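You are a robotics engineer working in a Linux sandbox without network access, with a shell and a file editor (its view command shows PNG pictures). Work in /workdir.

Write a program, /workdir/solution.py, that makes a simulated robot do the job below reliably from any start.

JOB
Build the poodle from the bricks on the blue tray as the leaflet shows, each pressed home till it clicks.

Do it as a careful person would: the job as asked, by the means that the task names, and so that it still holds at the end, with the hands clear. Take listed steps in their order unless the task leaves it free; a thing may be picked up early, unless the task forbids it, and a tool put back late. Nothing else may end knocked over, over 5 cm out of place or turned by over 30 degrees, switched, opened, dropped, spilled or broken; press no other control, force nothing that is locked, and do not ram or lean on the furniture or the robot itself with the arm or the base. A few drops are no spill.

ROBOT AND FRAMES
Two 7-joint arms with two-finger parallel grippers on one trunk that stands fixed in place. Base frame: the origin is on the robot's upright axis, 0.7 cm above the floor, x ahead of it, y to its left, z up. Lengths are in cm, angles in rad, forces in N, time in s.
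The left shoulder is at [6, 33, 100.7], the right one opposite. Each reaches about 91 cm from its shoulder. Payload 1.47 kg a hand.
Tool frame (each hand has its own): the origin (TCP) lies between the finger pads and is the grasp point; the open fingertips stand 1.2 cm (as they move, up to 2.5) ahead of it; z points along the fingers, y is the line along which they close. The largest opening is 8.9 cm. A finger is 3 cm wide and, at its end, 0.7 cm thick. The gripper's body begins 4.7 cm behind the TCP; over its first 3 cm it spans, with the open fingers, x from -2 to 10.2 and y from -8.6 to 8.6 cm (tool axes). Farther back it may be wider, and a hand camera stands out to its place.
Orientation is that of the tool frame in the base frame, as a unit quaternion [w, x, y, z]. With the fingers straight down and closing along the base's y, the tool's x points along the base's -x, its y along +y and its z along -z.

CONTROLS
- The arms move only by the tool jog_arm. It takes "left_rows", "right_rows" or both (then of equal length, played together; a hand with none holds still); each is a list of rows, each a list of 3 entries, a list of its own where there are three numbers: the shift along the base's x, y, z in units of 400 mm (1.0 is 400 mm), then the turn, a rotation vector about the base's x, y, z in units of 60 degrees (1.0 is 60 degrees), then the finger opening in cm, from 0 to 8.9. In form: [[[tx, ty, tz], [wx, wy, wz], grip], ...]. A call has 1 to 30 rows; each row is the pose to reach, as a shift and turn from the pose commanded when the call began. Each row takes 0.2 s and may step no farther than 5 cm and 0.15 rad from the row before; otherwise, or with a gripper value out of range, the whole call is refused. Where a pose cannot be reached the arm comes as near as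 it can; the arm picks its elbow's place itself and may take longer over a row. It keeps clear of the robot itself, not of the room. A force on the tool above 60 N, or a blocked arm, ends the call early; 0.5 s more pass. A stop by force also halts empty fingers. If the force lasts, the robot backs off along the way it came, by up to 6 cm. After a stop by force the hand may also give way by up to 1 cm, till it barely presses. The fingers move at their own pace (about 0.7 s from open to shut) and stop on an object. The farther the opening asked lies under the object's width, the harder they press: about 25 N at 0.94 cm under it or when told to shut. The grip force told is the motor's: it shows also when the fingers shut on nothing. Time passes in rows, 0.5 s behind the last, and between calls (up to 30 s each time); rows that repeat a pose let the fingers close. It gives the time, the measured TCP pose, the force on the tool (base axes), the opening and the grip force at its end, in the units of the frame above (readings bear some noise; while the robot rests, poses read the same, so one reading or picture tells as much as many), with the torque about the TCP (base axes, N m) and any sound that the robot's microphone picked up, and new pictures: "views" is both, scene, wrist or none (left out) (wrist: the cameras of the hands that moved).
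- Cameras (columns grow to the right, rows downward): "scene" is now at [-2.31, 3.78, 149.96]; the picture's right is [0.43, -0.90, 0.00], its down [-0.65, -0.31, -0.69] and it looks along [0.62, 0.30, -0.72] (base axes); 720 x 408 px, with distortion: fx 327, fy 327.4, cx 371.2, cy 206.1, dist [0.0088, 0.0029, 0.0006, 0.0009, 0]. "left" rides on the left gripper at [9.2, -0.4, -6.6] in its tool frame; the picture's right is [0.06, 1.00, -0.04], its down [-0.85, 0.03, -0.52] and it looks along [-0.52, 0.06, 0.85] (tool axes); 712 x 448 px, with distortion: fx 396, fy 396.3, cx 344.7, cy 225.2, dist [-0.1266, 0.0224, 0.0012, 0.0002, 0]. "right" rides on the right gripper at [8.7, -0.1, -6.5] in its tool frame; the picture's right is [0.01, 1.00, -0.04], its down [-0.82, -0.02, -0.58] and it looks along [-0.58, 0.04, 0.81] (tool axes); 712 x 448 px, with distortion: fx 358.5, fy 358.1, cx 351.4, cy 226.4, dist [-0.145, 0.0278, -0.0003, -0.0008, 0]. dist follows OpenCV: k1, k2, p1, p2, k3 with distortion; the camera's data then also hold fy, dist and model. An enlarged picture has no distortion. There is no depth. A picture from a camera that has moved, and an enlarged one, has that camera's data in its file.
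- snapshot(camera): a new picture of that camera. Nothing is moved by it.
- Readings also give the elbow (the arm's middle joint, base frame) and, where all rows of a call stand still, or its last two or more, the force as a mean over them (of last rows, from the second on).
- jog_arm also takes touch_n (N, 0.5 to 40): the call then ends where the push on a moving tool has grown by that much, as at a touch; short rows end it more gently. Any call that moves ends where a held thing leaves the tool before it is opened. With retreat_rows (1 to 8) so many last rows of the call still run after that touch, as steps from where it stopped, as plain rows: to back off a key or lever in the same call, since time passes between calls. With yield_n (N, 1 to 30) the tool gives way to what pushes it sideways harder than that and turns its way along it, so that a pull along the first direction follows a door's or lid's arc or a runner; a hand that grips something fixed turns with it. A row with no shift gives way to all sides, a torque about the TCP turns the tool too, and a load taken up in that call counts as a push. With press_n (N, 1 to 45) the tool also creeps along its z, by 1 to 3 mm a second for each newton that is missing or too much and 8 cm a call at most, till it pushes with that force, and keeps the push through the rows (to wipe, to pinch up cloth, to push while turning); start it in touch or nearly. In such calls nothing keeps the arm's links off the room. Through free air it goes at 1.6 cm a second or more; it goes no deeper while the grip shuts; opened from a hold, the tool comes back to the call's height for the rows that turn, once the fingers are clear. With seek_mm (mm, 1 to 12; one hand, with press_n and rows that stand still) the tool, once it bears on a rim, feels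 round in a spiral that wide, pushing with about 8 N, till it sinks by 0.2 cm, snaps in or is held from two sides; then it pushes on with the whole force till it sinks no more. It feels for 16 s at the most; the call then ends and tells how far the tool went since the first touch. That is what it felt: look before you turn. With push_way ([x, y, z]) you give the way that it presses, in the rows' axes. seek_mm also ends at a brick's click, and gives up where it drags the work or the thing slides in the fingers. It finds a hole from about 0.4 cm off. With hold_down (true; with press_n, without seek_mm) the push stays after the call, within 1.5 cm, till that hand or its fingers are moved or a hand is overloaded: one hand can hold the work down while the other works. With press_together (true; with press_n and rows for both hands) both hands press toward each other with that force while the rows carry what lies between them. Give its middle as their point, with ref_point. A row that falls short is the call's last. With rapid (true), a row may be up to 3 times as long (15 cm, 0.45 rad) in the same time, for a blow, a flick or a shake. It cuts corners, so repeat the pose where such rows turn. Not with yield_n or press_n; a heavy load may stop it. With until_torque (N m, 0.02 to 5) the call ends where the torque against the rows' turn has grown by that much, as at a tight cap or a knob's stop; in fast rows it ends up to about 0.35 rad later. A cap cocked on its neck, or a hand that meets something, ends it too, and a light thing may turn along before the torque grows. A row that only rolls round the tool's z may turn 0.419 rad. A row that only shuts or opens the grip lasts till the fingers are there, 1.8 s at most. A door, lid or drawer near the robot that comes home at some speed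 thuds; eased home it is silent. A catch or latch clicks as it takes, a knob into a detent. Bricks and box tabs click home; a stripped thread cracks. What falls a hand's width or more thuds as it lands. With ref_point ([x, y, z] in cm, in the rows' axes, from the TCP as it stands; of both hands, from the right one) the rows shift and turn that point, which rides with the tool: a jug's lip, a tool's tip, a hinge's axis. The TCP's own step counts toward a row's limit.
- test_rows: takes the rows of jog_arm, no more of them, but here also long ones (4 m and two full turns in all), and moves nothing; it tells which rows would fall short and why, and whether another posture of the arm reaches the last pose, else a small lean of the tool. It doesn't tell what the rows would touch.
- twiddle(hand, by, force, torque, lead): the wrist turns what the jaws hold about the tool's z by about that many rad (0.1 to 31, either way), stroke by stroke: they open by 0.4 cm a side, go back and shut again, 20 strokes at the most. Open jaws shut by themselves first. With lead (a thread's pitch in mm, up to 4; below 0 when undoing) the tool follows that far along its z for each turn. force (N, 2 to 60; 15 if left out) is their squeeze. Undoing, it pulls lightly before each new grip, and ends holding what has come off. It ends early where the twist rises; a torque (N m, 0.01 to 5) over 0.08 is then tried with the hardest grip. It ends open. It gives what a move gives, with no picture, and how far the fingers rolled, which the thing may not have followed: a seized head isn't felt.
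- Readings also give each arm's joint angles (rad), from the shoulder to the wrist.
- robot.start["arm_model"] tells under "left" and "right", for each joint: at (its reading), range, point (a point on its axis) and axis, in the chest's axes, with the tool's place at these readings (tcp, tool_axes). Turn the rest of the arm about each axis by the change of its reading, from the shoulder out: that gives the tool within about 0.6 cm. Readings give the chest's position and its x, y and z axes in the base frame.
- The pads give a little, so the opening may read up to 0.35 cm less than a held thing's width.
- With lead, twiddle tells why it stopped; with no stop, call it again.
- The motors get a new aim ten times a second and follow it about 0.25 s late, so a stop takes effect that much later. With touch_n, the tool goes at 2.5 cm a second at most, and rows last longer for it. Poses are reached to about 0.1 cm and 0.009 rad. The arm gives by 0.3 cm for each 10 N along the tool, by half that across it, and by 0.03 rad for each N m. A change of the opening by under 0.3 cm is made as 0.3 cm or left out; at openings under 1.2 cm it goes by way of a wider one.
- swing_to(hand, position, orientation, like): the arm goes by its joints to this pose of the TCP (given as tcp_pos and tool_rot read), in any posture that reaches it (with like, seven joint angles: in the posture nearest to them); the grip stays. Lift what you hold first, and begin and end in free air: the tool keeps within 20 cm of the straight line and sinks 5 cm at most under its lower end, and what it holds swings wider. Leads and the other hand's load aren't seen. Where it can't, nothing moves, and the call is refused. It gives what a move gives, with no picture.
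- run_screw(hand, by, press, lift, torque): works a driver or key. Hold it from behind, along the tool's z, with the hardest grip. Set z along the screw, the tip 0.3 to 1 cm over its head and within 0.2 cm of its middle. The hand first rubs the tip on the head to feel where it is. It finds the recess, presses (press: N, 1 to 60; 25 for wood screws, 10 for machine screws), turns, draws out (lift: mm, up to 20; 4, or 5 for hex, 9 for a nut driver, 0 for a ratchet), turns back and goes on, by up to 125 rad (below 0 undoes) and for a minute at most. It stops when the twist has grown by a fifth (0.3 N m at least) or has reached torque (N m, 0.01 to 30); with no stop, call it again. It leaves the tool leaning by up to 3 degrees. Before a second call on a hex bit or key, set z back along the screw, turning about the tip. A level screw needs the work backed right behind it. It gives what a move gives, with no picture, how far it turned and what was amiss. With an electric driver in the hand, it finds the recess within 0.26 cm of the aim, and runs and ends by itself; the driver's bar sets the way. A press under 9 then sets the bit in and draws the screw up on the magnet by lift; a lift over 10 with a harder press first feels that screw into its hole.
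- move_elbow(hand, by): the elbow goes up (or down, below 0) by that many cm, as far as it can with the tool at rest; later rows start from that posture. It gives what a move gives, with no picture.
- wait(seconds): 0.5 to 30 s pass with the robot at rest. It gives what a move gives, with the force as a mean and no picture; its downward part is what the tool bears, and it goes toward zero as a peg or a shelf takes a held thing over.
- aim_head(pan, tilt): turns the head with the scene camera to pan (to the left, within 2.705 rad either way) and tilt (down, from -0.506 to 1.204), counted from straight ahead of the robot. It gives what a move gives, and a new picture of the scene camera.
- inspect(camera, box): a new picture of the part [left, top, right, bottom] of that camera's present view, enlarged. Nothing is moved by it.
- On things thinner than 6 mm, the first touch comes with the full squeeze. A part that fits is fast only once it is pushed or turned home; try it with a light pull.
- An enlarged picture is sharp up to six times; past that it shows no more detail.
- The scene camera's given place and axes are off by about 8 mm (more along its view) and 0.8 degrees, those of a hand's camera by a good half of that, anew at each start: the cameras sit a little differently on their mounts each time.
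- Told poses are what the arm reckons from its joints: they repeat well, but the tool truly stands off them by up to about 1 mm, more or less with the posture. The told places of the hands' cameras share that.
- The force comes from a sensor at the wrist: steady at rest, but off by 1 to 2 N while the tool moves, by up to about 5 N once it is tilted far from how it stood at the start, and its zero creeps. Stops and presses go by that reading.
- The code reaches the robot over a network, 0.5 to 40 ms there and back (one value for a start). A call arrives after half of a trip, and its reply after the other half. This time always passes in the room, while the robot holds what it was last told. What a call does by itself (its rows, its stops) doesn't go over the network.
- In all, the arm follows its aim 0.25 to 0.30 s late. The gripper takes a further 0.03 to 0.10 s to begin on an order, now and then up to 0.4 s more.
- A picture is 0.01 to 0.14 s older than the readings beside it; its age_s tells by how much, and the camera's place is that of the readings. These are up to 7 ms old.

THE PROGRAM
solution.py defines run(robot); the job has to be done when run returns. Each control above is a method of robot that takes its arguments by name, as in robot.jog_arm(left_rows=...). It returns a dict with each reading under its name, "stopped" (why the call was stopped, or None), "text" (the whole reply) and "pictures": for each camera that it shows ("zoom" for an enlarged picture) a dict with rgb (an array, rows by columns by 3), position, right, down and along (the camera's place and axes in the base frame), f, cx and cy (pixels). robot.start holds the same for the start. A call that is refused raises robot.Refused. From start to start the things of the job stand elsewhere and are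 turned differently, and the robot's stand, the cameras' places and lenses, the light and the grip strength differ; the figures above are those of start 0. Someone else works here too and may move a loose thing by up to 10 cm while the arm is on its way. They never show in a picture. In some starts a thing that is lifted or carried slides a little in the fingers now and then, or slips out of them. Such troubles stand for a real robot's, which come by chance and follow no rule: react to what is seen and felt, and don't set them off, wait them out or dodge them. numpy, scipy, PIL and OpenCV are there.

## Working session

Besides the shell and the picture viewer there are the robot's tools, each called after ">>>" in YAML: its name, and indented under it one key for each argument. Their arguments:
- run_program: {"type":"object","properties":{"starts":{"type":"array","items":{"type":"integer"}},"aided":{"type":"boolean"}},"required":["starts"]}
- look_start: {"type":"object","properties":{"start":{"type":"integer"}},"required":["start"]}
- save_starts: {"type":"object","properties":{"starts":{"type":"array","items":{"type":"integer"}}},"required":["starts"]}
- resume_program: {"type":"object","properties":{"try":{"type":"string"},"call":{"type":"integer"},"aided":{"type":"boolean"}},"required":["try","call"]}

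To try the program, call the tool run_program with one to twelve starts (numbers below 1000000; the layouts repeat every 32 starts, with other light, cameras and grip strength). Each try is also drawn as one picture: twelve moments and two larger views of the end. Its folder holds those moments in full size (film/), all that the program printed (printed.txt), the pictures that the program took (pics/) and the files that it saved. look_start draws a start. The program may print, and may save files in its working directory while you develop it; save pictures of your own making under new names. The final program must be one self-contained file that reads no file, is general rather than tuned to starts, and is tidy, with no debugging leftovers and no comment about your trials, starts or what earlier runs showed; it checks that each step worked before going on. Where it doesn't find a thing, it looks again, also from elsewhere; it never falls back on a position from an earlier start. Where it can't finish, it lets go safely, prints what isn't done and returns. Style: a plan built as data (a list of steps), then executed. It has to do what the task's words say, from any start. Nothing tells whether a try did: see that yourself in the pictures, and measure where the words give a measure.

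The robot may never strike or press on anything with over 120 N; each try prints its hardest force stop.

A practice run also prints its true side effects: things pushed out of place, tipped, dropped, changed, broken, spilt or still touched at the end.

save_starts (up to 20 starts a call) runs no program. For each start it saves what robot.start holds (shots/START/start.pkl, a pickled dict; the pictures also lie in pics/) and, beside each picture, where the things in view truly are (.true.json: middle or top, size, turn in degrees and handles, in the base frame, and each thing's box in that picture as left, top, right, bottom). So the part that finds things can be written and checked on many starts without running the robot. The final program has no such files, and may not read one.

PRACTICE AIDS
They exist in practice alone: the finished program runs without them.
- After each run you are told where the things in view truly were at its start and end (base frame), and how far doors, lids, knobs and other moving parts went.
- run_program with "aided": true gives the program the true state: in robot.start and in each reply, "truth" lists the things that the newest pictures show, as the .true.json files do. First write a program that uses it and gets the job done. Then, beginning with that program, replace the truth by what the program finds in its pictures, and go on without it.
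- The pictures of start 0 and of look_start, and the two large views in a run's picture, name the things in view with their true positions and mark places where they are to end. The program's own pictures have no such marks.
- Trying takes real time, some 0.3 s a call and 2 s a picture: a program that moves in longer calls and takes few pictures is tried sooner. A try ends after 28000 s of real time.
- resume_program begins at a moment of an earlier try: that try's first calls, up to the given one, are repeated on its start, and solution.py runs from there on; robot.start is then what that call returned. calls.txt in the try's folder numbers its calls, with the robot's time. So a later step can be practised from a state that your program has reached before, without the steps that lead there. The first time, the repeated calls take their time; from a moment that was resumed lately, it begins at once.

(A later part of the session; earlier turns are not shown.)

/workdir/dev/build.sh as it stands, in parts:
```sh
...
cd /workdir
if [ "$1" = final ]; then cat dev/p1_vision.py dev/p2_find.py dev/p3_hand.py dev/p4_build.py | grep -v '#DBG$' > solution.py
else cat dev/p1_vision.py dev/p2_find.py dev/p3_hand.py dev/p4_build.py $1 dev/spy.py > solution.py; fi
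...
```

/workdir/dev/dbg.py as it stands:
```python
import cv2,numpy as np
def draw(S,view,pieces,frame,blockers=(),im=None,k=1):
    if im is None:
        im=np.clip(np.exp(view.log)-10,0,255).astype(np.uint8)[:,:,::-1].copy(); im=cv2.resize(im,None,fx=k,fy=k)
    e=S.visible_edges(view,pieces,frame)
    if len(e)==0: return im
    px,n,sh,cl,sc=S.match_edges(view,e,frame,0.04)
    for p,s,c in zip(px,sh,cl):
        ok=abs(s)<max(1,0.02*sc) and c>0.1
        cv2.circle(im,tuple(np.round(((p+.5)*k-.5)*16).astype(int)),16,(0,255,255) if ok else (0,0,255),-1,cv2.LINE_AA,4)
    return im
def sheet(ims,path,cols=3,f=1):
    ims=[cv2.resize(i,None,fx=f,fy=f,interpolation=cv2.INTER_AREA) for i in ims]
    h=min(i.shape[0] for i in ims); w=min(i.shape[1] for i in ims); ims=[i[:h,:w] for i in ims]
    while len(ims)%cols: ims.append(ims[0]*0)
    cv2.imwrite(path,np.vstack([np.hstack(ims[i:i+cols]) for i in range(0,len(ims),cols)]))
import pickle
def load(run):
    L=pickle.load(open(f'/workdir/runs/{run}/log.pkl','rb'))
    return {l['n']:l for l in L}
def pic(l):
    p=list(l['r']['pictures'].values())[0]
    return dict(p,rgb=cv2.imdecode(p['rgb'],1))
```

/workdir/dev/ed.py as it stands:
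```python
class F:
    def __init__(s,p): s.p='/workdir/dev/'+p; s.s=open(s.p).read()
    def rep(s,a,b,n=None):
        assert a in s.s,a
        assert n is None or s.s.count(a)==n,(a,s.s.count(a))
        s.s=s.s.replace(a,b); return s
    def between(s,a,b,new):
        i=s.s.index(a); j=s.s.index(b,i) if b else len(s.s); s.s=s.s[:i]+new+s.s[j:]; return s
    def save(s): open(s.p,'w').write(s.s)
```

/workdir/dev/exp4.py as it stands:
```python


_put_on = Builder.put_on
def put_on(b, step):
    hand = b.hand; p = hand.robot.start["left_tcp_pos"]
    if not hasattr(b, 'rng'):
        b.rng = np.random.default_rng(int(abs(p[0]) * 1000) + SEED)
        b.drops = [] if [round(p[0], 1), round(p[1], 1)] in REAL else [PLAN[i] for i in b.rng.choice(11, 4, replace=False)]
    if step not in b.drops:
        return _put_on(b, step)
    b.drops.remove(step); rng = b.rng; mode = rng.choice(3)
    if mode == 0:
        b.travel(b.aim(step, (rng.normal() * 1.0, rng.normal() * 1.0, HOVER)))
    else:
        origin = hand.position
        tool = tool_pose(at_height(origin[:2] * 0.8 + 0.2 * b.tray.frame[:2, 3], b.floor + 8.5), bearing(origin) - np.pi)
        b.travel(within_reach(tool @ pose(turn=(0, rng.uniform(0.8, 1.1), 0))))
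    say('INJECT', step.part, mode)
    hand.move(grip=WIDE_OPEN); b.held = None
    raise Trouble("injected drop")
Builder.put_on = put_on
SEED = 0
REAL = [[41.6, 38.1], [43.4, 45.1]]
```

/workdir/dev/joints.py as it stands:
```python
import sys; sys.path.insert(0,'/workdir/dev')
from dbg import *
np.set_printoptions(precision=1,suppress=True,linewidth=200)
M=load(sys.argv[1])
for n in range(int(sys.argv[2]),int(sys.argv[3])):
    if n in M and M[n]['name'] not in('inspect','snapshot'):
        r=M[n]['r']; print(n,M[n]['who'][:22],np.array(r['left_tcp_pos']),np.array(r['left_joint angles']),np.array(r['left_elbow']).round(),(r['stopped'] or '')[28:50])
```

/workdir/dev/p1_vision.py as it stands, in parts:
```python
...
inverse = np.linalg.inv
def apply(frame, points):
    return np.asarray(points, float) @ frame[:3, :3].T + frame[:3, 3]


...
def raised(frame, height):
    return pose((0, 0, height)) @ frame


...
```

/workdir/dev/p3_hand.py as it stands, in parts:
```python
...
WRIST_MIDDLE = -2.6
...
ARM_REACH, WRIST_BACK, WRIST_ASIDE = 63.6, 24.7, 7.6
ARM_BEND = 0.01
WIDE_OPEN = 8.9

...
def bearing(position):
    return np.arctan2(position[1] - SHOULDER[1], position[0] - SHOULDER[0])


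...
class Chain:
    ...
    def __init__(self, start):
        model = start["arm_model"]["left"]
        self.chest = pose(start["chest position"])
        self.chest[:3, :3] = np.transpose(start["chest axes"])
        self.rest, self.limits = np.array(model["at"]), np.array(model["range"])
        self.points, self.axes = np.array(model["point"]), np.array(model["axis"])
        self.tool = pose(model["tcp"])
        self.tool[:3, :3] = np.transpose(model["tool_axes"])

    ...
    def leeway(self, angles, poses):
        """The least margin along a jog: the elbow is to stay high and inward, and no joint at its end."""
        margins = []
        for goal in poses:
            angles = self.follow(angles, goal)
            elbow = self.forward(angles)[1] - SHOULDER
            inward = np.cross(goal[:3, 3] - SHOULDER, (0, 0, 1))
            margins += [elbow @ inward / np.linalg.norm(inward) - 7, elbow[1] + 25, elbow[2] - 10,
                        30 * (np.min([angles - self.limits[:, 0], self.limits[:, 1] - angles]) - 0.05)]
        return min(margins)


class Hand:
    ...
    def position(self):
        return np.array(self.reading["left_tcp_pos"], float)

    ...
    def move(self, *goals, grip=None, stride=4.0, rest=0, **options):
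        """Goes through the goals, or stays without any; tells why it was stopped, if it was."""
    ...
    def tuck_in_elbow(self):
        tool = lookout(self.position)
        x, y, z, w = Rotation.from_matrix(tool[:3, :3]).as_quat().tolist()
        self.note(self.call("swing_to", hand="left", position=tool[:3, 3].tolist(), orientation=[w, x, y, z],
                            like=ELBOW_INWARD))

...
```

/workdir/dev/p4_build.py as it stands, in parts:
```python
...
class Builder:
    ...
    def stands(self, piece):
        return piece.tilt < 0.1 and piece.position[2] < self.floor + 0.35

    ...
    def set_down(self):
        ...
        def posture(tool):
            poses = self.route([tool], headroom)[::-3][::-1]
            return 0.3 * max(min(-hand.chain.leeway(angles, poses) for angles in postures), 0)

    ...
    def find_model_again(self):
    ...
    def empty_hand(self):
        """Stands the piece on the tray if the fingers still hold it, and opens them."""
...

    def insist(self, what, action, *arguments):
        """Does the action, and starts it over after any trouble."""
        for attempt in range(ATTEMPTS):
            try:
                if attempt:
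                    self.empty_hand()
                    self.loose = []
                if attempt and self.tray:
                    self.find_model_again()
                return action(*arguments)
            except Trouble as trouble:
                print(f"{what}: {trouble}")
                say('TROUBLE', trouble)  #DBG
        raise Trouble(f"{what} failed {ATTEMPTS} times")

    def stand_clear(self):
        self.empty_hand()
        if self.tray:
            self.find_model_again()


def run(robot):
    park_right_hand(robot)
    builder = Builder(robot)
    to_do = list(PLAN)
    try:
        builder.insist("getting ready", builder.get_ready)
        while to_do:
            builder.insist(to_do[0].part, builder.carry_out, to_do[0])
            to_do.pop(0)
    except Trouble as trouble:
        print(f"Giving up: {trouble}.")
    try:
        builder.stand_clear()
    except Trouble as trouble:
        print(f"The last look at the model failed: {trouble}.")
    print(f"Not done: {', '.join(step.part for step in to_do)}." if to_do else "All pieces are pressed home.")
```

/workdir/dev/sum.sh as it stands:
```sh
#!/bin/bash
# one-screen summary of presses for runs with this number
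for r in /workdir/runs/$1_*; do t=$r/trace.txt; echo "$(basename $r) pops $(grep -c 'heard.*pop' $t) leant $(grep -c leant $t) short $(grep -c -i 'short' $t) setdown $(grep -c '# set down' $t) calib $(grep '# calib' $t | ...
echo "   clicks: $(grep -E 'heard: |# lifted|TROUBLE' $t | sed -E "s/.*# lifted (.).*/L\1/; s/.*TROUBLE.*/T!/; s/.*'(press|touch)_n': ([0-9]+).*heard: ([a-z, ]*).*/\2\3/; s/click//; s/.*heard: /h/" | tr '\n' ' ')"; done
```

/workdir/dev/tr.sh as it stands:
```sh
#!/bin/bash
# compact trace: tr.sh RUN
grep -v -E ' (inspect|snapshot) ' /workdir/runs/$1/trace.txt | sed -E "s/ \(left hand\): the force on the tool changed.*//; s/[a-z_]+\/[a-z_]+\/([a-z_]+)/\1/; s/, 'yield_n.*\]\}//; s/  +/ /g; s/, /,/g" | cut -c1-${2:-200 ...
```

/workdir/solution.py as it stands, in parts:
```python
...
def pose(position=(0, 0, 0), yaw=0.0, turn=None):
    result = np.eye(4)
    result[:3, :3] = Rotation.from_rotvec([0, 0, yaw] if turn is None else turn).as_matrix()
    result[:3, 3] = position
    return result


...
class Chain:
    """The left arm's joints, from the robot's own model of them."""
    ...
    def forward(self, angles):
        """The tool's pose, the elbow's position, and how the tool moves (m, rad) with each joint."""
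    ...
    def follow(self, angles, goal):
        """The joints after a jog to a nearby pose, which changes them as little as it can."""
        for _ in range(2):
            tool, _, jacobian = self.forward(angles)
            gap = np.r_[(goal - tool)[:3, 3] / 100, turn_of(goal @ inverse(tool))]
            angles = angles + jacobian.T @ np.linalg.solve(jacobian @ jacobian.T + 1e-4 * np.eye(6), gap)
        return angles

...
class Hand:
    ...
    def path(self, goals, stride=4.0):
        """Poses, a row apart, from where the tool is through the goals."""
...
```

```bash
cd /workdir && python3 dev/joints.py 016_start38 440 468; grep -B12 '^463 ' runs/016_start38/trace.txt | grep -E '# (elbow|grasp)'; echo; python3 dev/joints.py 016_start34 434 450;  grep -B4 '^446 ' runs/016_start34/trace.txt | grep elbow; echo;  python3 dev/joints.py 016_start42 160 168;  grep -B4 '^167 ' runs/016_start42/trace.txt | grep '# elbow'; python3 dev/joints.py 016_start42 188 195; grep -B4 -E '^(193|89) ' runs/016_start42/trace.txt | grep '# elbow'; cat dev/t6.py | head -40
```

```text
440 press_on/ease_off/push [ 40.8  17.2 104.5] [-0.8 -0.7  0.9  2.1  0.5  1.5  1.5] [ -2.  19. 126.] 
441 put_on/put_on/let_go [ 40.8  17.2 104.4] [-0.8 -0.7  0.9  2.1  0.5  1.5  1.5] [ -2.  19. 126.] 
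442 put_on/put_on/let_go [ 40.8  17.3 109.5] [-0.8 -0.6  0.9  2.   0.5  1.6  1.5] [ -1.  20. 126.] 
445 tamp/travel/glide [ 40.8  17.3 107.8] [-0.8 -0.6  0.9  2.   0.5  1.5  1.5] [ -1.  20. 126.] 
446 carry_out/press_home/t [ 40.8  17.3 106.1] [-0.8 -0.6  0.9  2.1  0.5  1.5  1.5] [ -2.  20. 126.] : the force on the too
447 press_home/tamp/push_d [ 40.8  17.3 105.8] [-0.8 -0.6  0.9  2.1  0.5  1.5  1.5] [ -2.  20. 126.] 
448 tamp/ease_off/push_dow [ 40.8  17.3 105.8] [-0.8 -0.6  0.9  2.1  0.5  1.5  1.5] [ -2.  20. 126.] 
449 carry_out/press_home/t [ 40.8  17.2 106.7] [-0.8 -0.6  0.9  2.1  0.5  1.5  1.5] [ -1.  20. 126.] 
450 carry_out/press_home/t [ 40.7  17.2 109.7] [-0.8 -0.6  0.9  2.   0.4  1.6  1.6] [ -1.  20. 127.] 
453 look_closely/travel/gl [ 37.9  40.1 104.1] [-1.3 -0.8  0.7  2.3  0.5  1.5  2.4] [  4.  15. 124.] 
455 approach/travel/glide [37.9 40.2 95.4] [-1.2 -0.8  0.9  2.5  0.6  1.3  2.4] [  4.  15. 124.] 
457 fetch/pick_up/close_on [37.9 40.2 92.5] [-1.2 -0.7  0.9  2.6  0.6  1.2  2.4] [  4.  15. 124.] ): the force on the to
458 fetch/pick_up/close_on [37.9 40.2 92.8] [-1.3 -0.8  0.9  2.5  0.6  1.2  2.4] [  4.  15. 124.] 
459 fetch/pick_up/close_on [37.9 40.2 92.8] [-1.2 -0.8  0.9  2.5  0.6  1.2  2.4] [  4.  15. 124.] 
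460 fetch/pick_up/glide [37.8 40.1 95.4] [-1.2 -0.8  0.9  2.5  0.6  1.3  2.4] [  4.  15. 124.] 
461 put_on/travel/mind_elb [37.8 40.1 95.4] [-1.6 -1.1  1.   2.5  0.9  1.6  2.1] [ 11.   8. 116.] 
462 put_on/travel/glide [ 39.   36.6 108.4] [-1.1 -1.2  0.6  2.5  0.8  1.3  0.9] [ -4.   9. 116.] 
463 put_on/travel/glide [ 39.4  36.4 108. ] [ 0.2 -1.  -0.2  2.7 -0.5  0.9  1.4] [-16.  38. 120.] : the arm was blocked 
465 insist/empty_hand [ 39.4  36.4 108. ] [ 0.2 -1.  -0.2  2.7 -0.5  0.9  1.4] [-16.  38. 120.] 
466 set_down/travel/glide [51.2 21.4 95.8] [ 0.3 -0.  -0.   2.1 -0.   1.1  1.8] [ 11.  32. 130.] 
467 insist/empty_hand/set_ [51.2 21.4 92.7] [ 0.3  0.  -0.   2.1 -0.   1.   1.8] [ 12.  31. 130.] ): the force on the to
   # grasp [0.0, 0.0, -2.56, 0.0, 0.0, 90.0] cost 0.157 twist 2.356 over -33.541
   # elbow -3.293 -0.091 [10.947, 7.416, 115.074]

434 look_round/travel/glid [ 42.1  27.2 110.7] [-0.9  0.5  1.6  1.5  2.6 -1.6 -1.4] [ 20.  41. 126.] 
436 look_round/travel/mind [ 42.2  27.2 110.7] [-0.7  0.3  1.2  1.5  2.9 -1.6 -1.7] [ 17.  36. 128.] 
437 look_round/travel/glid [ 43.6  21.9 110.7] [-0.5  0.5  1.3  1.3  2.7 -1.7 -2.9] [ 22.  36. 126.] 
439 look_round/travel/mind [ 43.6  21.9 110.7] [-0.5  0.5  1.3  1.3  2.7 -1.7 -2.9] [ 22.  36. 126.] 
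440 look_round/travel/glid [ 43.   21.6 110.6] [-0.6  0.5  1.4  1.4  2.6 -1.7 -3.1] [ 22.  37. 126.] 
442 look_round/travel/mind [ 43.   21.6 110.6] [-0.6  0.5  1.4  1.4  2.6 -1.7 -3.1] [ 22.  37. 126.] 
443 look_round/travel/glid [ 42.8  21.9 110.5] [-0.6  0.5  1.5  1.4  2.6 -1.7 -3.1] [ 22.  38. 126.] 
445 look_round/travel/mind [ 42.7  21.8 110.5] [-0.6  0.5  1.5  1.4  2.6 -1.7 -3.1] [ 22.  38. 126.] 
446 look_round/travel/glid [ 41.4  32.2 110.8] [-1.1  0.5  1.6  1.5  2.7 -1.6 -2.9] [ 16.  42. 127.] : the arm was blocked 
448 insist/empty_hand/let_ [ 41.4  32.2 110.8] [-1.1  0.5  1.6  1.5  2.7 -1.6 -2.9] [ 16.  42. 127.] 
449 insist/empty_hand/let_ [ 41.2  32.2 114. ] [-1.   0.3  1.4  1.4  2.8 -1.7 -3.1] [ 16.  39. 128.] 
   # elbow -15.938 -10.555 [18.303, 33.043, 127.815]
445 625.8 look_round/travel/mind_elbow move_elbow {'hand': 'left', 'by': 2.22}  p [42.74, 21.84, 110.5] F [0.1, 0.7, -1.2] w 8.88 el [22, 38, 126] ['left hand out of reach, approached as far as the arm can: row 1']

160 put_on/put_on/press_on [39.2 24.6 94.2] [-0.6  0.2  0.9  2.   3.  -1.  -1.1] [ 15.  34. 129.] ): the force on the to
161 put_on/press_on/push_d [39.2 24.6 93.8] [-0.6  0.2  0.9  2.   3.  -1.  -1.1] [ 15.  34. 129.] 
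162 press_on/ease_off/push [39.2 24.6 93.8] [-0.6  0.2  0.9  2.   3.  -1.  -1.1] [ 15.  34. 129.] 
163 put_on/put_on/let_go [39.2 24.6 93.8] [-0.6  0.2  0.9  2.   3.  -1.  -1.1] [ 15.  34. 129.] 
164 put_on/put_on/let_go [39.2 24.6 98.7] [-0.6  0.1  0.9  1.9  3.1 -1.2 -1.2] [ 13.  33. 130.] 
167 look_closely/travel/gl [ 43.8  33.3 101.5] [-0.9  0.3  1.1  1.7  2.9 -1.3 -2.4] [ 17.  39. 128.] ): the arm was blocked
   # elbow -14.49 -14.49 [13.208, 32.964, 129.597]
189 survey/travel/glide [ 38.   24.4 117. ] [-0.8  0.1  1.2  1.4  3.  -1.7 -0.4] [ 13.  33. 130.] 
191 look_round/travel/glid [ 35.9  24.3 107.1] [-1.5  0.2  1.9  1.8  3.  -1.4 -0.1] [ 11.  36. 130.] 
193 look_round/travel/glid [ 40.8  25.2 107.2] [-0.9  0.5  1.6  1.7  2.6 -1.5 -1.2] [ 18.  40. 127.] ): the arm was blocked
   # elbow -30.729 3.456 [9.427, 10.728, 120.166]
   # elbow -8.028 -6.86 [12.638, 32.496, 129.729]
   # elbow -18.342 -7.529 [9.797, 32.594, 130.234]
import sys; sys.path.insert(0,'/workdir/dev'); sys.path.insert(0,'/workdir')
from dbg import *
import solution as S
from solution import *
M=load('009_start0'); st=M[0]['r']; C=Chain(st,'left')
def jac(q):
    T,_=C.forward(q); J=[]
    for i in range(7):
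        d=np.zeros(7); d[i]=1e-5; T2,_=C.forward(q+d)
        J.append(np.r_[(T2-T)[:3,3]/100, turn_of(T2@inverse(T))]/1e-5)
    return np.array(J).T
def follow(q,T):
    for _ in range(6):
        t,_=C.forward(q); e=np.r_[(T-t)[:3,3]/100,turn_of(T@inverse(t))]
        J=jac(q); q=q+J.T@np.linalg.solve(J@J.T+1e-4*np.eye(6),e)
    return q
def frame(r):
    w,x,y,z=r['left_tool_rot']; return pose(r['left_tcp_pos'],turn=Rotation.from_quat([x,y,z,w]).as_rotvec())
prev=st
for n,l in M.items():
    if l['name']=='jog_arm':
        if 'travel' in l['who'] and n<140:
            q=np.array(prev['left_joint angles']); T0=frame(prev)
            for row in l['kw']['left_rows']:
                T=pose(turn=np.array(row[1])*np.pi/3)@T0; T[:3,3]=T0[:3,3]+np.array(row[0])*40
                q=follow(q,T)
            qq=np.array(l['r']['left_joint angles'])
            print(n,np.round(l['r']['left_tcp_pos']),qq.round(2),'err',np.abs(q-qq).max().round(2),np.round(l['r']['left_elbow']),C.forward(q)[1].round())
        prev=l['r']
```

```bash
cd /workdir && cat > dev/t14.py <<'EOF'
import sys,glob; sys.path[:0]=['/workdir/dev','/workdir']
from dbg import *
from solution import *
np.set_printoptions(precision=2,suppress=True,linewidth=200)
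def frame(r):
    w,x,y,z=r['left_tool_rot']; return pose(r['left_tcp_pos'],turn=Rotation.from_quat([x,y,z,w]).as_rotvec())
def sim(C,prev,l,show=False):
    q=np.array(prev['left_joint angles']); T0=frame(prev); Q=[]
    for row in l['kw']['left_rows']:
        T=pose(turn=np.array(row[1])*np.pi/3)@T0; T[:3,3]=T0[:3,3]+np.array(row[0])*40
        q=C.follow(q,T); Q.append(q)
        if show: print(T[:3,3],q,C.forward(q)[1].round())
    return np.array(Q)
if __name__=='__main__':
  for run in sorted(glob.glob('/workdir/runs/'+sys.argv[1]+'*')):
    M=load(run.split('/')[-1]); prev=M[0]['r']; C=Chain(prev); errs=[]
    for n,l in M.items():
        if 'left_rows' in l['kw']:
            Q=sim(C,prev,l,str(n) in sys.argv[2:]); qq=np.array(l['r']['left_joint angles']); e=np.linalg.norm(C.forward(Q[-1])[1]-l['r']['left_elbow']); errs.append(e)
            if e>4 and not l['r']['stopped'] and len(sys.argv)<3: print(run[-7:],n,l['who'][:14],Q[-1],qq,round(e),'min j6 %.1f max j2 %.1f'%(Q[:,5].min(),Q[:,1].max()))
        if 'left_joint angles' in l['r']: prev=l['r']
    print(run[-7:],np.percentile(errs,[50,90,99]))
EOF
python3 dev/t14.py 016_start42 89; python3 dev/t14.py 016
```

```text
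[43.13  7.42 96.56] [-1.5  -0.77  1.75  1.61  0.49  1.76 -0.68] [ 10.  12. 121.]
[43.13  7.42 99.68] [-1.51 -0.74  1.73  1.54  0.46  1.83 -0.67] [ 10.  12. 122.]
[43.31  9.32 99.68] [-1.35 -0.71  1.6   1.71  0.44  1.68 -0.62] [  7.  13. 123.]
[43.5  11.21 99.68] [-1.18 -0.71  1.45  1.87  0.44  1.53 -0.58] [  4.  14. 123.]
[43.68 13.11 99.68] [-1.04 -0.75  1.31  2.01  0.46  1.4  -0.55] [  1.  14. 123.]
[43.86 15.01 99.68] [-0.94 -0.81  1.2   2.15  0.51  1.28 -0.54] [ -2.  14. 122.]
[44.05 16.91 99.68] [-0.85 -0.88  1.12  2.28  0.57  1.15 -0.53] [ -4.  14. 121.]
[44.23 18.8  99.68] [-0.79 -0.95  1.06  2.4   0.64  1.03 -0.53] [ -6.  14. 120.]
[44.41 20.7  99.68] [-0.73 -1.    1.02  2.52  0.72  0.91 -0.53] [ -8.  14. 119.]
[44.6  22.6  99.68] [-0.68 -1.04  0.99  2.63  0.82  0.78 -0.54] [-10.  15. 118.]
[44.78 24.49 99.68] [-0.63 -1.05  0.97  2.73  0.93  0.63 -0.57] [-11.  15. 118.]
[44.97 26.39 99.68] [-0.58 -1.02  0.96  2.81  1.08  0.46 -0.63] [-11.  17. 119.]
[45.15 28.29 99.68] [-0.5  -0.93  0.93  2.87  1.3   0.25 -0.77] [-11.  19. 121.]
[45.33 30.19 99.68] [-0.4  -0.76  0.84  2.8   1.93  0.03 -1.39] [ -9.  23. 124.]
[45.52 32.08 99.68] [-0.64 -0.95  0.94  2.85  2.2   0.31 -1.54] [ -9.  17. 120.]
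[45.52 32.08 95.76] [-0.75 -0.97  1.11  2.89  2.43  0.41 -1.66] [ -8.  14. 119.]
[45.52 32.08 95.76] [-0.75 -0.97  1.11  2.89  2.43  0.41 -1.66] [ -8.  14. 119.]
start42 [ 0.71 17.66 22.18]
start15 [0.16 0.37 0.99]
start34 234 set_down/trave [-0.9  -1.24  1.63  2.45  1.93  0.21 -0.58] [-0.93 -0.73  1.66  2.65  0.62 -0.32  0.43] 15 min j6 0.2 max j2 -0.8
start34 409 insist/empty_h [-0.42 -1.18  0.7   3.09  1.16  0.24 -0.53] [ 0.15 -0.75  0.25  2.86  1.96 -0.41 -1.5 ] 19 min j6 0.1 max j2 -1.0
start34 412 overview/trave [ 0.25  0.13  0.11  1.09  3.13 -1.92  0.22] [ 0.24 -0.07  0.07  1.41  3.05 -1.65 -0.31] 6 min j6 -1.9 max j2 0.1
start34 417 survey/travel/ [ 0.41  0.27  0.21  1.07  3.08 -1.81  0.25] [ 0.23 -0.05  0.07  1.42  3.07 -1.65 -0.21] 10 min j6 -1.8 max j2 0.3
start34 419 survey/travel/ [ 0.04  0.72 -0.09  0.43  3.2  -2.    0.03] [ 0.26 -0.02  0.02  1.39  3.07 -1.65 -0.19] 22 min j6 -2.2 max j2 0.9
start34 421 survey/travel/ [ 0.4   0.89  0.14  0.13  3.   -2.11  0.22] [ 0.26  0.01  0.03  1.35  3.07 -1.66 -0.17] 26 min j6 -2.1 max j2 0.9
start34 425 survey/travel/ [ 0.1   0.36 -0.12  0.94  3.18 -1.85  0.05] [ 0.24  0.03  0.01  1.34  3.08 -1.65 -0.14] 10 min j6 -1.8 max j2 0.4
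start34 427 survey/travel/ [ 0.25  0.23 -0.05  1.29  3.16 -1.62  0.18] [ 0.24  0.03  0.01  1.34  3.08 -1.65 -0.14] 6 min j6 -1.9 max j2 0.5
start34 429 survey/travel/ [ 0.46  0.98  0.1  -0.11  3.04 -2.27  0.22] [ 0.26  0.05  0.02  1.32  3.07 -1.65 -0.1 ] 27 min j6 -2.3 max j2 1.0
start34 431 look_round/tra [ 0.23 -0.03  0.    1.67  3.14 -1.5  -0.27] [-1.35  0.25  1.85  1.69  2.9  -1.52  0.01] 6 min j6 -1.6 max j2 0.0
start34 440 look_round/tra [-0.72  0.7   1.86  1.61  2.47 -1.73 -4.11] [-0.58  0.53  1.43  1.39  2.62 -1.65 -3.06] 4 min j6 -1.7 max j2 0.7
start34 443 look_round/tra [-1.25  0.74  2.07  1.79  2.5  -1.72 -4.  ] [-0.62  0.54  1.48  1.41  2.6  -1.66 -3.06] 12 min j6 -1.7 max j2 0.7
start34 460 survey/travel/ [ 0.06  0.82  1.79 -0.06  1.37 -2.29  0.1 ] [-1.09  0.1   1.3   1.39  3.05 -1.65 -1.98] 18 min j6 -2.3 max j2 0.9
start34 462 survey/travel/ [-0.04  0.36  0.97  1.08  2.83 -1.83  0.46] [-1.04  0.08  1.28  1.39  3.07 -1.65 -1.77] 9 min j6 -1.8 max j2 0.4
start34 464 survey/travel/ [-0.14  1.16  1.51  1.51  1.47 -2.33  1.46] [-1.    0.11  1.28  1.38  3.04 -1.66 -1.7 ] 27 min j6 -2.4 max j2 1.2
start34 468 survey/travel/ [-0.41  0.43  0.83  0.95  2.82 -1.87  0.32] [-0.97  0.09  1.22  1.37  3.06 -1.65 -1.34] 10 min j6 -1.9 max j2 0.4
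start34 470 survey/travel/ [-0.03  0.86  1.49  0.59  2.07 -2.18  0.68] [-0.94  0.1   1.22  1.36  3.04 -1.66 -1.29] 20 min j6 -2.2 max j2 0.9
start34 472 survey/travel/ [ 0.21  0.77  1.26  0.53  2.25 -2.12  0.56] [-0.82  0.09  1.08  1.35  3.05 -1.66 -1.26] 19 min j6 -2.1 max j2 0.8
start34 474 look_round/tra [-0.86 -0.06  1.04  1.67  3.19 -1.5  -0.33] [-1.53  0.12  1.9   1.68  3.02 -1.5  -0.13] 4 min j6 -1.6 max j2 0.1
start34 476 look_round/tra [-2.14 -0.27  2.05  1.46  3.38 -1.56 -2.16] [-0.86  0.55  1.61  1.49  2.6  -1.66 -1.37] 15 min j6 -1.6 max j2 0.1
start34 482 look_round/tra [-0.71  0.71  1.87  1.61  2.46 -1.73 -4.1 ] [-0.57  0.52  1.41  1.39  2.63 -1.65 -3.07] 5 min j6 -1.7 max j2 0.7
start34 485 look_round/tra [-1.27  0.72  2.06  1.79  2.52 -1.71 -4.02] [-0.62  0.54  1.49  1.42  2.59 -1.66 -3.06] 12 min j6 -1.7 max j2 0.7
start34 502 survey/travel/ [-0.55  1.03  2.18  1.16  1.87 -2.29  0.95] [-0.74  0.12  0.94  1.35  3.06 -1.66 -2.19] 20 min j6 -2.3 max j2 1.0
start34 504 survey/travel/ [ 0.05  0.33  0.79  1.08  2.9  -1.82  0.4 ] [-0.67  0.1   0.93  1.36  3.07 -1.66 -1.81] 8 min j6 -1.8 max j2 0.3
start34 506 survey/travel/ [ 0.21  1.19  2.12  0.88  1.39 -2.54  0.98] [-0.65  0.11  0.93  1.35  3.05 -1.66 -1.77] 25 min j6 -2.5 max j2 1.2
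start34 510 survey/travel/ [-0.31  0.4   0.62  0.94  2.91 -1.86  0.25] [-0.69  0.09  0.96  1.36  3.07 -1.66 -1.39] 9 min j6 -1.9 max j2 0.4
start34 512 survey/travel/ [ 0.08  0.8   1.33  0.42  2.12 -2.18  0.56] [-0.68  0.09  0.96  1.36  3.07 -1.65 -1.35] 19 min j6 -2.2 max j2 0.8
start34 514 survey/travel/ [ 0.24  0.76  1.2   0.5   2.29 -2.12  0.54] [-0.67  0.11  0.96  1.35  3.05 -1.66 -1.3 ] 18 min j6 -2.1 max j2 0.8
start34 518 look_round/tra [-2.13 -0.27  2.04  1.46  3.38 -1.56 -2.16] [-0.87  0.54  1.61  1.5   2.6  -1.65 -1.38] 15 min j6 -1.6 max j2 0.1
start34 524 look_round/tra [-0.71  0.7   1.87  1.61  2.46 -1.73 -4.1 ] [-0.58  0.51  1.41  1.39  2.63 -1.65 -3.08] 5 min j6 -1.7 max j2 0.7
start34 527 look_round/tra [-1.27  0.71  2.05  1.78  2.52 -1.71 -4.03] [-0.62  0.54  1.49  1.42  2.6  -1.66 -3.06] 12 min j6 -1.7 max j2 0.7
start34 544 survey/travel/ [-0.2   0.95  1.86  0.54  1.69 -2.33  0.56] [-0.94  0.1   1.13  1.39  3.05 -1.65 -2.03] 20 min j6 -2.3 max j2 0.9
start34 546 survey/travel/ [-0.02  0.35  0.91  1.08  2.86 -1.83  0.44] [-0.85  0.08  1.11  1.39  3.06 -1.65 -1.65] 8 min j6 -1.8 max j2 0.4
start34 548 survey/travel/ [-0.76  1.26  2.58  2.22  2.12 -2.42  1.72] [-0.84  0.09  1.11  1.39  3.06 -1.65 -1.61] 27 min j6 -2.4 max j2 1.3
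start34 552 survey/travel/ [-0.39  0.42  0.78  0.95  2.84 -1.87  0.3 ] [-0.81  0.09  1.07  1.37  3.06 -1.65 -1.17] 10 min j6 -1.9 max j2 0.4
start34 554 survey/travel/ [ 0.17  0.89  1.52  0.26  1.83 -2.27  0.49] [-0.8   0.1   1.08  1.36  3.04 -1.66 -1.13] 21 min j6 -2.3 max j2 0.9
start34 556 survey/travel/ [ 0.3   0.81  1.12  0.38  2.28 -2.16  0.49] [-0.79  0.1   1.08  1.36  3.04 -1.65 -1.1 ] 21 min j6 -2.2 max j2 0.8
start34 566 look_round/tra [-0.71  0.71  1.87  1.61  2.46 -1.73 -4.1 ] [-0.57  0.51  1.41  1.39  2.63 -1.65 -3.07] 5 min j6 -1.7 max j2 0.7
start34 569 look_round/tra [-1.27  0.71  2.06  1.79  2.52 -1.71 -4.02] [-0.61  0.54  1.48  1.41  2.6  -1.66 -3.06] 12 min j6 -1.7 max j2 0.7
start34 [ 0.21  5.99 25.46]
start36 [0.17 0.4  1.15]
start38 83 set_down/trave [-0.54 -1.17  1.65  2.6   1.35  0.09  0.08] [-0.52 -0.99  1.59  2.7   0.72 -0.07  0.57] 6 min j6 0.1 max j2 -0.7
start38 470 overview/trave [ 0.2  -0.35  0.17  1.61  0.06  1.88  3.27] [-0.47 -0.45  0.57  1.6   0.26  1.92  3.05] 7 min j6 1.2 max j2 -0.0
start38 [0.15 0.46 1.86]
start39 [0.2  0.45 1.23]
start40 [0.18 0.39 1.2 ]
start42 177 survey/travel/ [-0.16  0.77  1.3   0.59  2.26 -2.11  0.54] [-0.99  0.09  1.29  1.44  3.06 -1.65 -0.68] 18 min j6 -2.1 max j2 0.8
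start42 179 survey/travel/ [-0.02  0.41  1.13  1.1   2.76 -1.84  0.53] [-0.96  0.08  1.3   1.43  3.06 -1.65 -0.6 ] 9 min j6 -1.8 max j2 0.4
start42 181 survey/travel/ [-0.33  0.78  1.93  1.57  2.38 -2.03  1.36] [-0.83  0.09  1.19  1.41  3.06 -1.66 -0.57] 15 min j6 -2.2 max j2 0.9
start42 185 survey/travel/ [-0.51  0.39  1.04  1.09  2.8  -1.83  0.45] [-0.94  0.09  1.3   1.41  3.06 -1.65 -0.43] 9 min j6 -1.8 max j2 0.4
start42 187 survey/travel/ [ 0.    0.73  1.21  0.64  2.36 -2.06  0.59] [-0.83  0.09  1.19  1.4   3.06 -1.65 -0.42] 17 min j6 -2.1 max j2 0.7
start42 189 survey/travel/ [ 0.45  0.86  1.21  0.23  2.11 -2.21  0.42] [-0.81  0.1   1.19  1.4   3.05 -1.66 -0.39] 22 min j6 -2.2 max j2 0.9
start42 191 look_round/tra [-0.97 -0.14  1.12  1.81  3.27 -1.4  -0.43] [-1.49  0.18  1.95  1.81  2.97 -1.41 -0.07] 8 min j6 -1.6 max j2 -0.0
start42 203 survey/travel/ [-0.01  0.4   1.11  1.09  2.77 -1.84  0.51] [-0.83  0.08  1.24  1.42  3.06 -1.65 -0.56] 9 min j6 -1.8 max j2 0.4
start42 205 survey/travel/ [-0.52  0.84  1.86  1.06  2.13 -2.09  0.86] [-0.81  0.1   1.23  1.41  3.04 -1.66 -0.53] 17 min j6 -2.4 max j2 1.0
start42 207 survey/travel/ [ 0.09  0.81  1.83  0.85  2.03 -2.21  0.96] [-0.68  0.09  1.08  1.4   3.05 -1.66 -0.53] 17 min j6 -2.2 max j2 0.8
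start42 211 survey/travel/ [-0.5   0.38  1.03  1.09  2.8  -1.83  0.44] [-0.84  0.1   1.26  1.4   3.05 -1.66 -0.33] 8 min j6 -1.8 max j2 0.4
start42 213 survey/travel/ [ 0.    0.76  1.33  0.59  2.23 -2.08  0.57] [-0.76  0.08  1.15  1.39  3.06 -1.65 -0.33] 18 min j6 -2.1 max j2 0.8
start42 215 survey/travel/ [ 0.43  0.86  1.23  0.25  2.11 -2.2   0.43] [-0.73  0.1   1.16  1.39  3.05 -1.66 -0.3 ] 22 min j6 -2.2 max j2 0.9
start42 217 look_round/tra [-0.9  -0.13  1.07  1.81  3.25 -1.4  -0.41] [-1.47  0.2   1.95  1.81  2.95 -1.41 -0.05] 8 min j6 -1.6 max j2 -0.0
start42 229 survey/travel/ [ 0.    0.4   1.08  1.09  2.78 -1.84  0.5 ] [-1.23  0.05  1.59  1.46  3.07 -1.65 -0.38] 10 min j6 -1.8 max j2 0.4
start42 231 survey/travel/ [-0.14  0.81  1.16  0.54  2.32 -2.1   0.52] [-1.    0.07  1.36  1.43  3.06 -1.66 -0.34] 20 min j6 -2.1 max j2 0.8
start42 233 survey/travel/ [-0.14  0.69  1.69  1.32  2.34 -2.04  1.16] [-0.84  0.07  1.2   1.42  3.06 -1.66 -0.33] 14 min j6 -2.2 max j2 0.8
start42 237 survey/travel/ [-0.54  0.41  1.12  1.09  2.76 -1.84  0.48] [-0.91  0.07  1.32  1.42  3.05 -1.66 -0.15] 10 min j6 -1.8 max j2 0.4
start42 239 survey/travel/ [ 0.29  0.9   1.45  0.15  1.83 -2.28  0.41] [-0.76  0.06  1.15  1.42  3.06 -1.66 -0.15] 21 min j6 -2.3 max j2 0.9
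start42 241 survey/travel/ [ 0.45  0.87  1.25  0.23  2.07 -2.22  0.42] [-0.74  0.08  1.16  1.41  3.04 -1.66 -0.13] 22 min j6 -2.2 max j2 0.9
start42 243 look_round/tra [-0.89 -0.12  1.06  1.81  3.25 -1.4  -0.41] [-1.4   0.27  1.94  1.82  2.89 -1.42  0.04] 9 min j6 -1.6 max j2 -0.0
start42 256 survey/travel/ [-0.    0.4   1.09  1.09  2.78 -1.84  0.51] [-0.77  0.08  1.19  1.42  3.06 -1.66 -0.56] 9 min j6 -1.8 max j2 0.4
start42 258 survey/travel/ [ 0.17  0.95  1.6  -0.03  1.55 -2.34  0.23] [-0.75  0.09  1.18  1.41  3.05 -1.66 -0.53] 22 min j6 -2.3 max j2 1.0
start42 260 survey/travel/ [-0.02  0.86  1.87  0.99  2.   -2.21  0.97] [-0.65  0.09  1.06  1.4   3.06 -1.65 -0.53] 17 min j6 -2.3 max j2 0.9
start42 264 survey/travel/ [-0.49  0.38  1.    1.09  2.82 -1.83  0.43] [-0.78  0.08  1.19  1.4   3.05 -1.66 -0.25] 8 min j6 -1.8 max j2 0.4
start42 266 survey/travel/ [ 0.03  0.78  1.32  0.54  2.21 -2.1   0.55] [-0.63  0.08  1.03  1.39  3.07 -1.66 -0.25] 18 min j6 -2.1 max j2 0.8
start42 268 survey/travel/ [ 0.43  0.85  1.19  0.26  2.15 -2.19  0.43] [-0.62  0.1   1.03  1.38  3.05 -1.66 -0.23] 21 min j6 -2.2 max j2 0.9
start42 270 look_round/tra [-0.76 -0.1   0.96  1.8   3.22 -1.39 -0.37] [-1.44  0.23  1.94  1.81  2.92 -1.41 -0.01] 8 min j6 -1.6 max j2 0.0
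start42 283 survey/travel/ [ 0.    0.4   1.08  1.09  2.78 -1.84  0.51] [-0.77  0.08  1.18  1.42  3.06 -1.65 -0.59] 9 min j6 -1.8 max j2 0.4
start42 285 survey/travel/ [-0.1   0.85  1.61  0.46  1.91 -2.22  0.54] [-0.76  0.1   1.17  1.41  3.05 -1.66 -0.56] 18 min j6 -2.2 max j2 0.8
start42 287 survey/travel/ [-0.16  0.94  2.04  1.21  2.17 -2.09  1.21] [-0.62  0.09  1.02  1.4   3.06 -1.66 -0.56] 19 min j6 -2.3 max j2 1.0
start42 291 survey/travel/ [-0.49  0.38  1.    1.09  2.81 -1.83  0.43] [-0.81  0.1   1.22  1.4   3.05 -1.66 -0.35] 8 min j6 -1.8 max j2 0.4
start42 293 survey/travel/ [-0.    0.75  1.32  0.61  2.25 -2.07  0.57] [-0.69  0.09  1.08  1.39  3.06 -1.65 -0.35] 17 min j6 -2.1 max j2 0.8
start42 295 survey/travel/ [ 0.43  0.85  1.2   0.27  2.15 -2.19  0.43] [-0.68  0.1   1.09  1.38  3.05 -1.66 -0.33] 21 min j6 -2.2 max j2 0.9
start42 297 look_round/tra [-0.82 -0.11  1.01  1.8   3.24 -1.4  -0.39] [-1.49  0.2   1.96  1.81  2.95 -1.4  -0.04] 7 min j6 -1.6 max j2 -0.0
start42 309 survey/travel/ [-0.04  0.43  1.18  1.1   2.73 -1.85  0.55] [-0.94  0.07  1.34  1.44  3.06 -1.65 -0.35] 10 min j6 -1.8 max j2 0.4
start42 311 survey/travel/ [-0.11  0.8   1.37  0.49  2.14 -2.15  0.52] [-0.82  0.07  1.21  1.43  3.06 -1.66 -0.33] 19 min j6 -2.2 max j2 0.8
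start42 313 survey/travel/ [ 0.27  0.77  1.58  0.63  2.04 -2.19  0.82] [-0.75  0.08  1.15  1.42  3.06 -1.65 -0.32] 17 min j6 -2.2 max j2 0.8
start42 317 survey/travel/ [-0.48  0.37  0.98  1.09  2.82 -1.83  0.42] [-0.75  0.07  1.13  1.41  3.07 -1.65 -0.21] 9 min j6 -1.8 max j2 0.4
start42 319 survey/travel/ [ 0.05  0.78  1.3   0.54  2.23 -2.12  0.58] [-0.74  0.08  1.13  1.4   3.06 -1.65 -0.19] 18 min j6 -2.1 max j2 0.8
start42 321 survey/travel/ [ 0.44  0.86  1.23  0.25  2.1  -2.21  0.43] [-0.72  0.1   1.13  1.4   3.04 -1.66 -0.16] 22 min j6 -2.2 max j2 0.9
start42 323 look_round/tra [-0.88 -0.12  1.05  1.81  3.25 -1.4  -0.4 ] [-1.46  0.21  1.94  1.81  2.94 -1.41 -0.04] 8 min j6 -1.6 max j2 -0.0
start42 335 survey/travel/ [-0.04  0.43  1.19  1.1   2.73 -1.85  0.55] [-1.27  0.06  1.63  1.46  3.06 -1.65 -0.41] 10 min j6 -1.8 max j2 0.4
start42 337 survey/travel/ [-0.1   0.77  1.19  0.51  2.29 -2.11  0.49] [-0.98  0.08  1.32  1.43  3.06 -1.66 -0.36] 19 min j6 -2.1 max j2 0.8
start42 339 survey/travel/ [-0.03  0.71  1.62  1.12  2.27 -2.07  1.04] [-0.83  0.08  1.19  1.41  3.06 -1.66 -0.35] 15 min j6 -2.2 max j2 0.8
start42 343 survey/travel/ [-0.54  0.41  1.1   1.09  2.77 -1.84  0.47] [-0.96  0.08  1.33  1.41  3.05 -1.66 -0.23] 9 min j6 -1.8 max j2 0.4
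start42 345 survey/travel/ [ 0.01  0.82  1.52  0.59  2.08 -2.16  0.64] [-0.83  0.08  1.2   1.4   3.05 -1.66 -0.23] 18 min j6 -2.2 max j2 0.8
start42 347 survey/travel/ [ 0.46  0.87  1.25  0.22  2.07 -2.22  0.42] [-0.81  0.1   1.21  1.4   3.04 -1.66 -0.19] 22 min j6 -2.2 max j2 0.9
start42 349 look_round/tra [-0.97 -0.15  1.12  1.81  3.28 -1.4  -0.44] [-1.46  0.22  1.96  1.82  2.93 -1.41 -0.02] 9 min j6 -1.6 max j2 -0.0
start42 358 look_round/tra [-0.59  1.    2.04  1.8   2.25 -1.82 -3.83] [-0.65  0.73  1.75  1.62  2.41 -1.65 -3.06] 6 min j6 -1.8 max j2 1.0
start42 361 look_round/tra [-1.09  1.04  1.99  1.68  2.18 -1.87 -3.87] [-0.66  0.75  1.78  1.64  2.4  -1.66 -3.06] 13 min j6 -1.9 max j2 1.0
start42 [ 0.71 17.66 22.18]
_start5 [0.15 0.35 1.13]
```

```bash
cd /workdir/dev && cat > /tmp/e3.py <<'EOF'
import sys; sys.path.insert(0,'/workdir/dev')
from ed import F
f=F('p3_hand.py')
f.rep("""        self.points, self.axes = np""","""        self.limits[3, 1], self.limits[5, 0] = MOST_ELBOW_BEND, LEAST_WRIST_BEND
        self.points, self.axes = np""")
f.rep("ARM_BEND = 0.01\n","MOST_ELBOW_BEND, LEAST_WRIST_BEND = 2.75, 0.55\nARM_BEND = 0.01\n")
f.rep("the elbow is to stay high and inward, and no joint at its end.","the elbow is to stay high and inward, and each joint within its limits.")
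f.save()
f=F('p4_build.py')
f.rep("return 0.3 * max(min(-hand.chain.leeway(angles, poses) for angles in postures), 0)","return 0.5 * max(min(1 - hand.chain.leeway(angles, poses) for angles in postures), 0)")
f.rep("""    def insist(""",'''    def start_afresh(self):
        """Empties the hand, takes it clear of the model, and sees where the model stands."""
        hand = self.hand
        self.empty_hand()
        self.loose = []
        if self.tray:
            if hand.chain.leeway(hand.angles, [hand.frame]) < -7:
                hand.move(raised(hand.frame, max(self.safe_height + 12 - hand.position[2], 0)))
                hand.tuck_in_elbow()
            self.find_model_again()

    def insist(''')
f.rep("""                    self.empty_hand()
                    self.loose = []
                if attempt and self.tray:
                    self.find_model_again()
""","""                    self.start_afresh()
""")
f.between("\n    def stand_clear","\n\ndef run(","")
f.rep("builder.stand_clear()","builder.start_afresh()")
f.save()
f=F('exp4.py')
f.rep("bearing(origin) - np.pi)","bearing(origin) + WRIST_MIDDLE + (1.1 if apply(inverse(b.tray.frame), origin)[0] < 0 else -2.0))")
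f.rep("b.floor + 8.5","max(b.floor + 8.5, b.safe_height - 2)").rep("SEED = 0","SEED = 1").rep("mode = rng.choice(3)","mode = rng.choice(2)")
f.save()
EOF
python3 /tmp/e3.py; cd ..; dev/build.sh dev/exp4.py; dev/sum.sh 016 | cut -c1-200;  dev/tr.sh 016_start15 150 | grep -E '=====|TROUBLE|left the tool|# (coarse|fallen|set down|lifted)' | head -20; dev/tr.sh 016_start5 150 | grep -E 'TROUBLE|left the tool|# (coarse|fallen|set down|lifted)' | head -20
```

```text
1666 solution.py
016_start15 pops 0 leant 0 short 11 setdown 0 calib 1.221  maxseat 0.311 minsup held 0.709 model 0.898 above 0.78
   clicks: 13 13 LF LF 13 LF LF 13 LT 44 13 15 LF 13 15 13 6 
016_start34 pops 0 leant 6 short 70 setdown 2 calib 1.243  maxseat 0.052 minsup held 0.681 model 0.894 above 0.03
   clicks: 13 13 T! T! 13 T! 13 15 13 T! 15 13 LF 13 T! T! T! T! T! T! T! T! 
016_start36 pops 0 leant 0 short 18 setdown 3 calib 1.117  maxseat 0.104 minsup held 0.681 model 0.868 above 0.79
   clicks: 13 13 13 13 T! 15 T! 13 15 13 T! 13 13 hthud'] T! 6 
016_start38 pops 0 leant 1 short 18 setdown 4 calib 1.374  maxseat 0.318 minsup held 0.703 model 0.795 above 0.852
   clicks: T! LF 28 T! 13 LF 28 13 44 13 T! LF 15 13 2 28 T! 10 
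016_start39 pops 0 leant 0 short 21 setdown 6 calib 0.926  maxseat 0.369 minsup held 0.68 model 0.662 above 0.806
   clicks: 13 13 13 3 T! LF 44 T! 13 T! LF 15 13 T! 13 28 10 
016_start40 pops 0 leant 0 short 17 setdown 2 calib 1.566  maxseat 0.316 minsup held 0.745 model 0.868 above 0.779
   clicks: 13 13 2 13 T! 44 13 T! LF 15 T! 13 13 2 T! 10 
016_start42 pops 0 leant 16 short 72 setdown 3 calib 2.213  maxseat 0.069 minsup held 0.86 model 0.927 above 0.87
   clicks: T! T! 13 T! T! T! T! T! T! T! T! 
016_start5 pops 0 leant 0 short 11 setdown 0 calib 0.741  maxseat 0.249 minsup held 0.669 model 0.88 above 0.0
   clicks: 13 T! 13 13 13 44 13 42 13 13 13 10 
 # ===== hind paw
 # ===== front paw
 # ===== hind leg
 # lifted False [46.61,27.5,89.5,0.0,-0.1,-80.0] 0.928
 # lifted False [46.53,27.45,89.48,-0.0,-0.1,-79.8] 0.933
 # ===== front leg
 # lifted False [46.53,27.43,89.5,0.1,0.2,-79.8] 0.945
 # lifted False [46.44,27.41,89.47,0.1,0.2,-80.0] 0.949
 # ===== body
 # lifted True [46.44,27.49,90.64,0.3,0.7,-79.6] 0.937
 # ===== tail
 # ===== chest
 # ===== collar
 # lifted False [46.15,27.57,89.5,0.0,0.1,-79.4] 0.919
 # ===== head
 # ===== topknot
 # ===== nose
 # TROUBLE the white round brick is no longer where it was
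```

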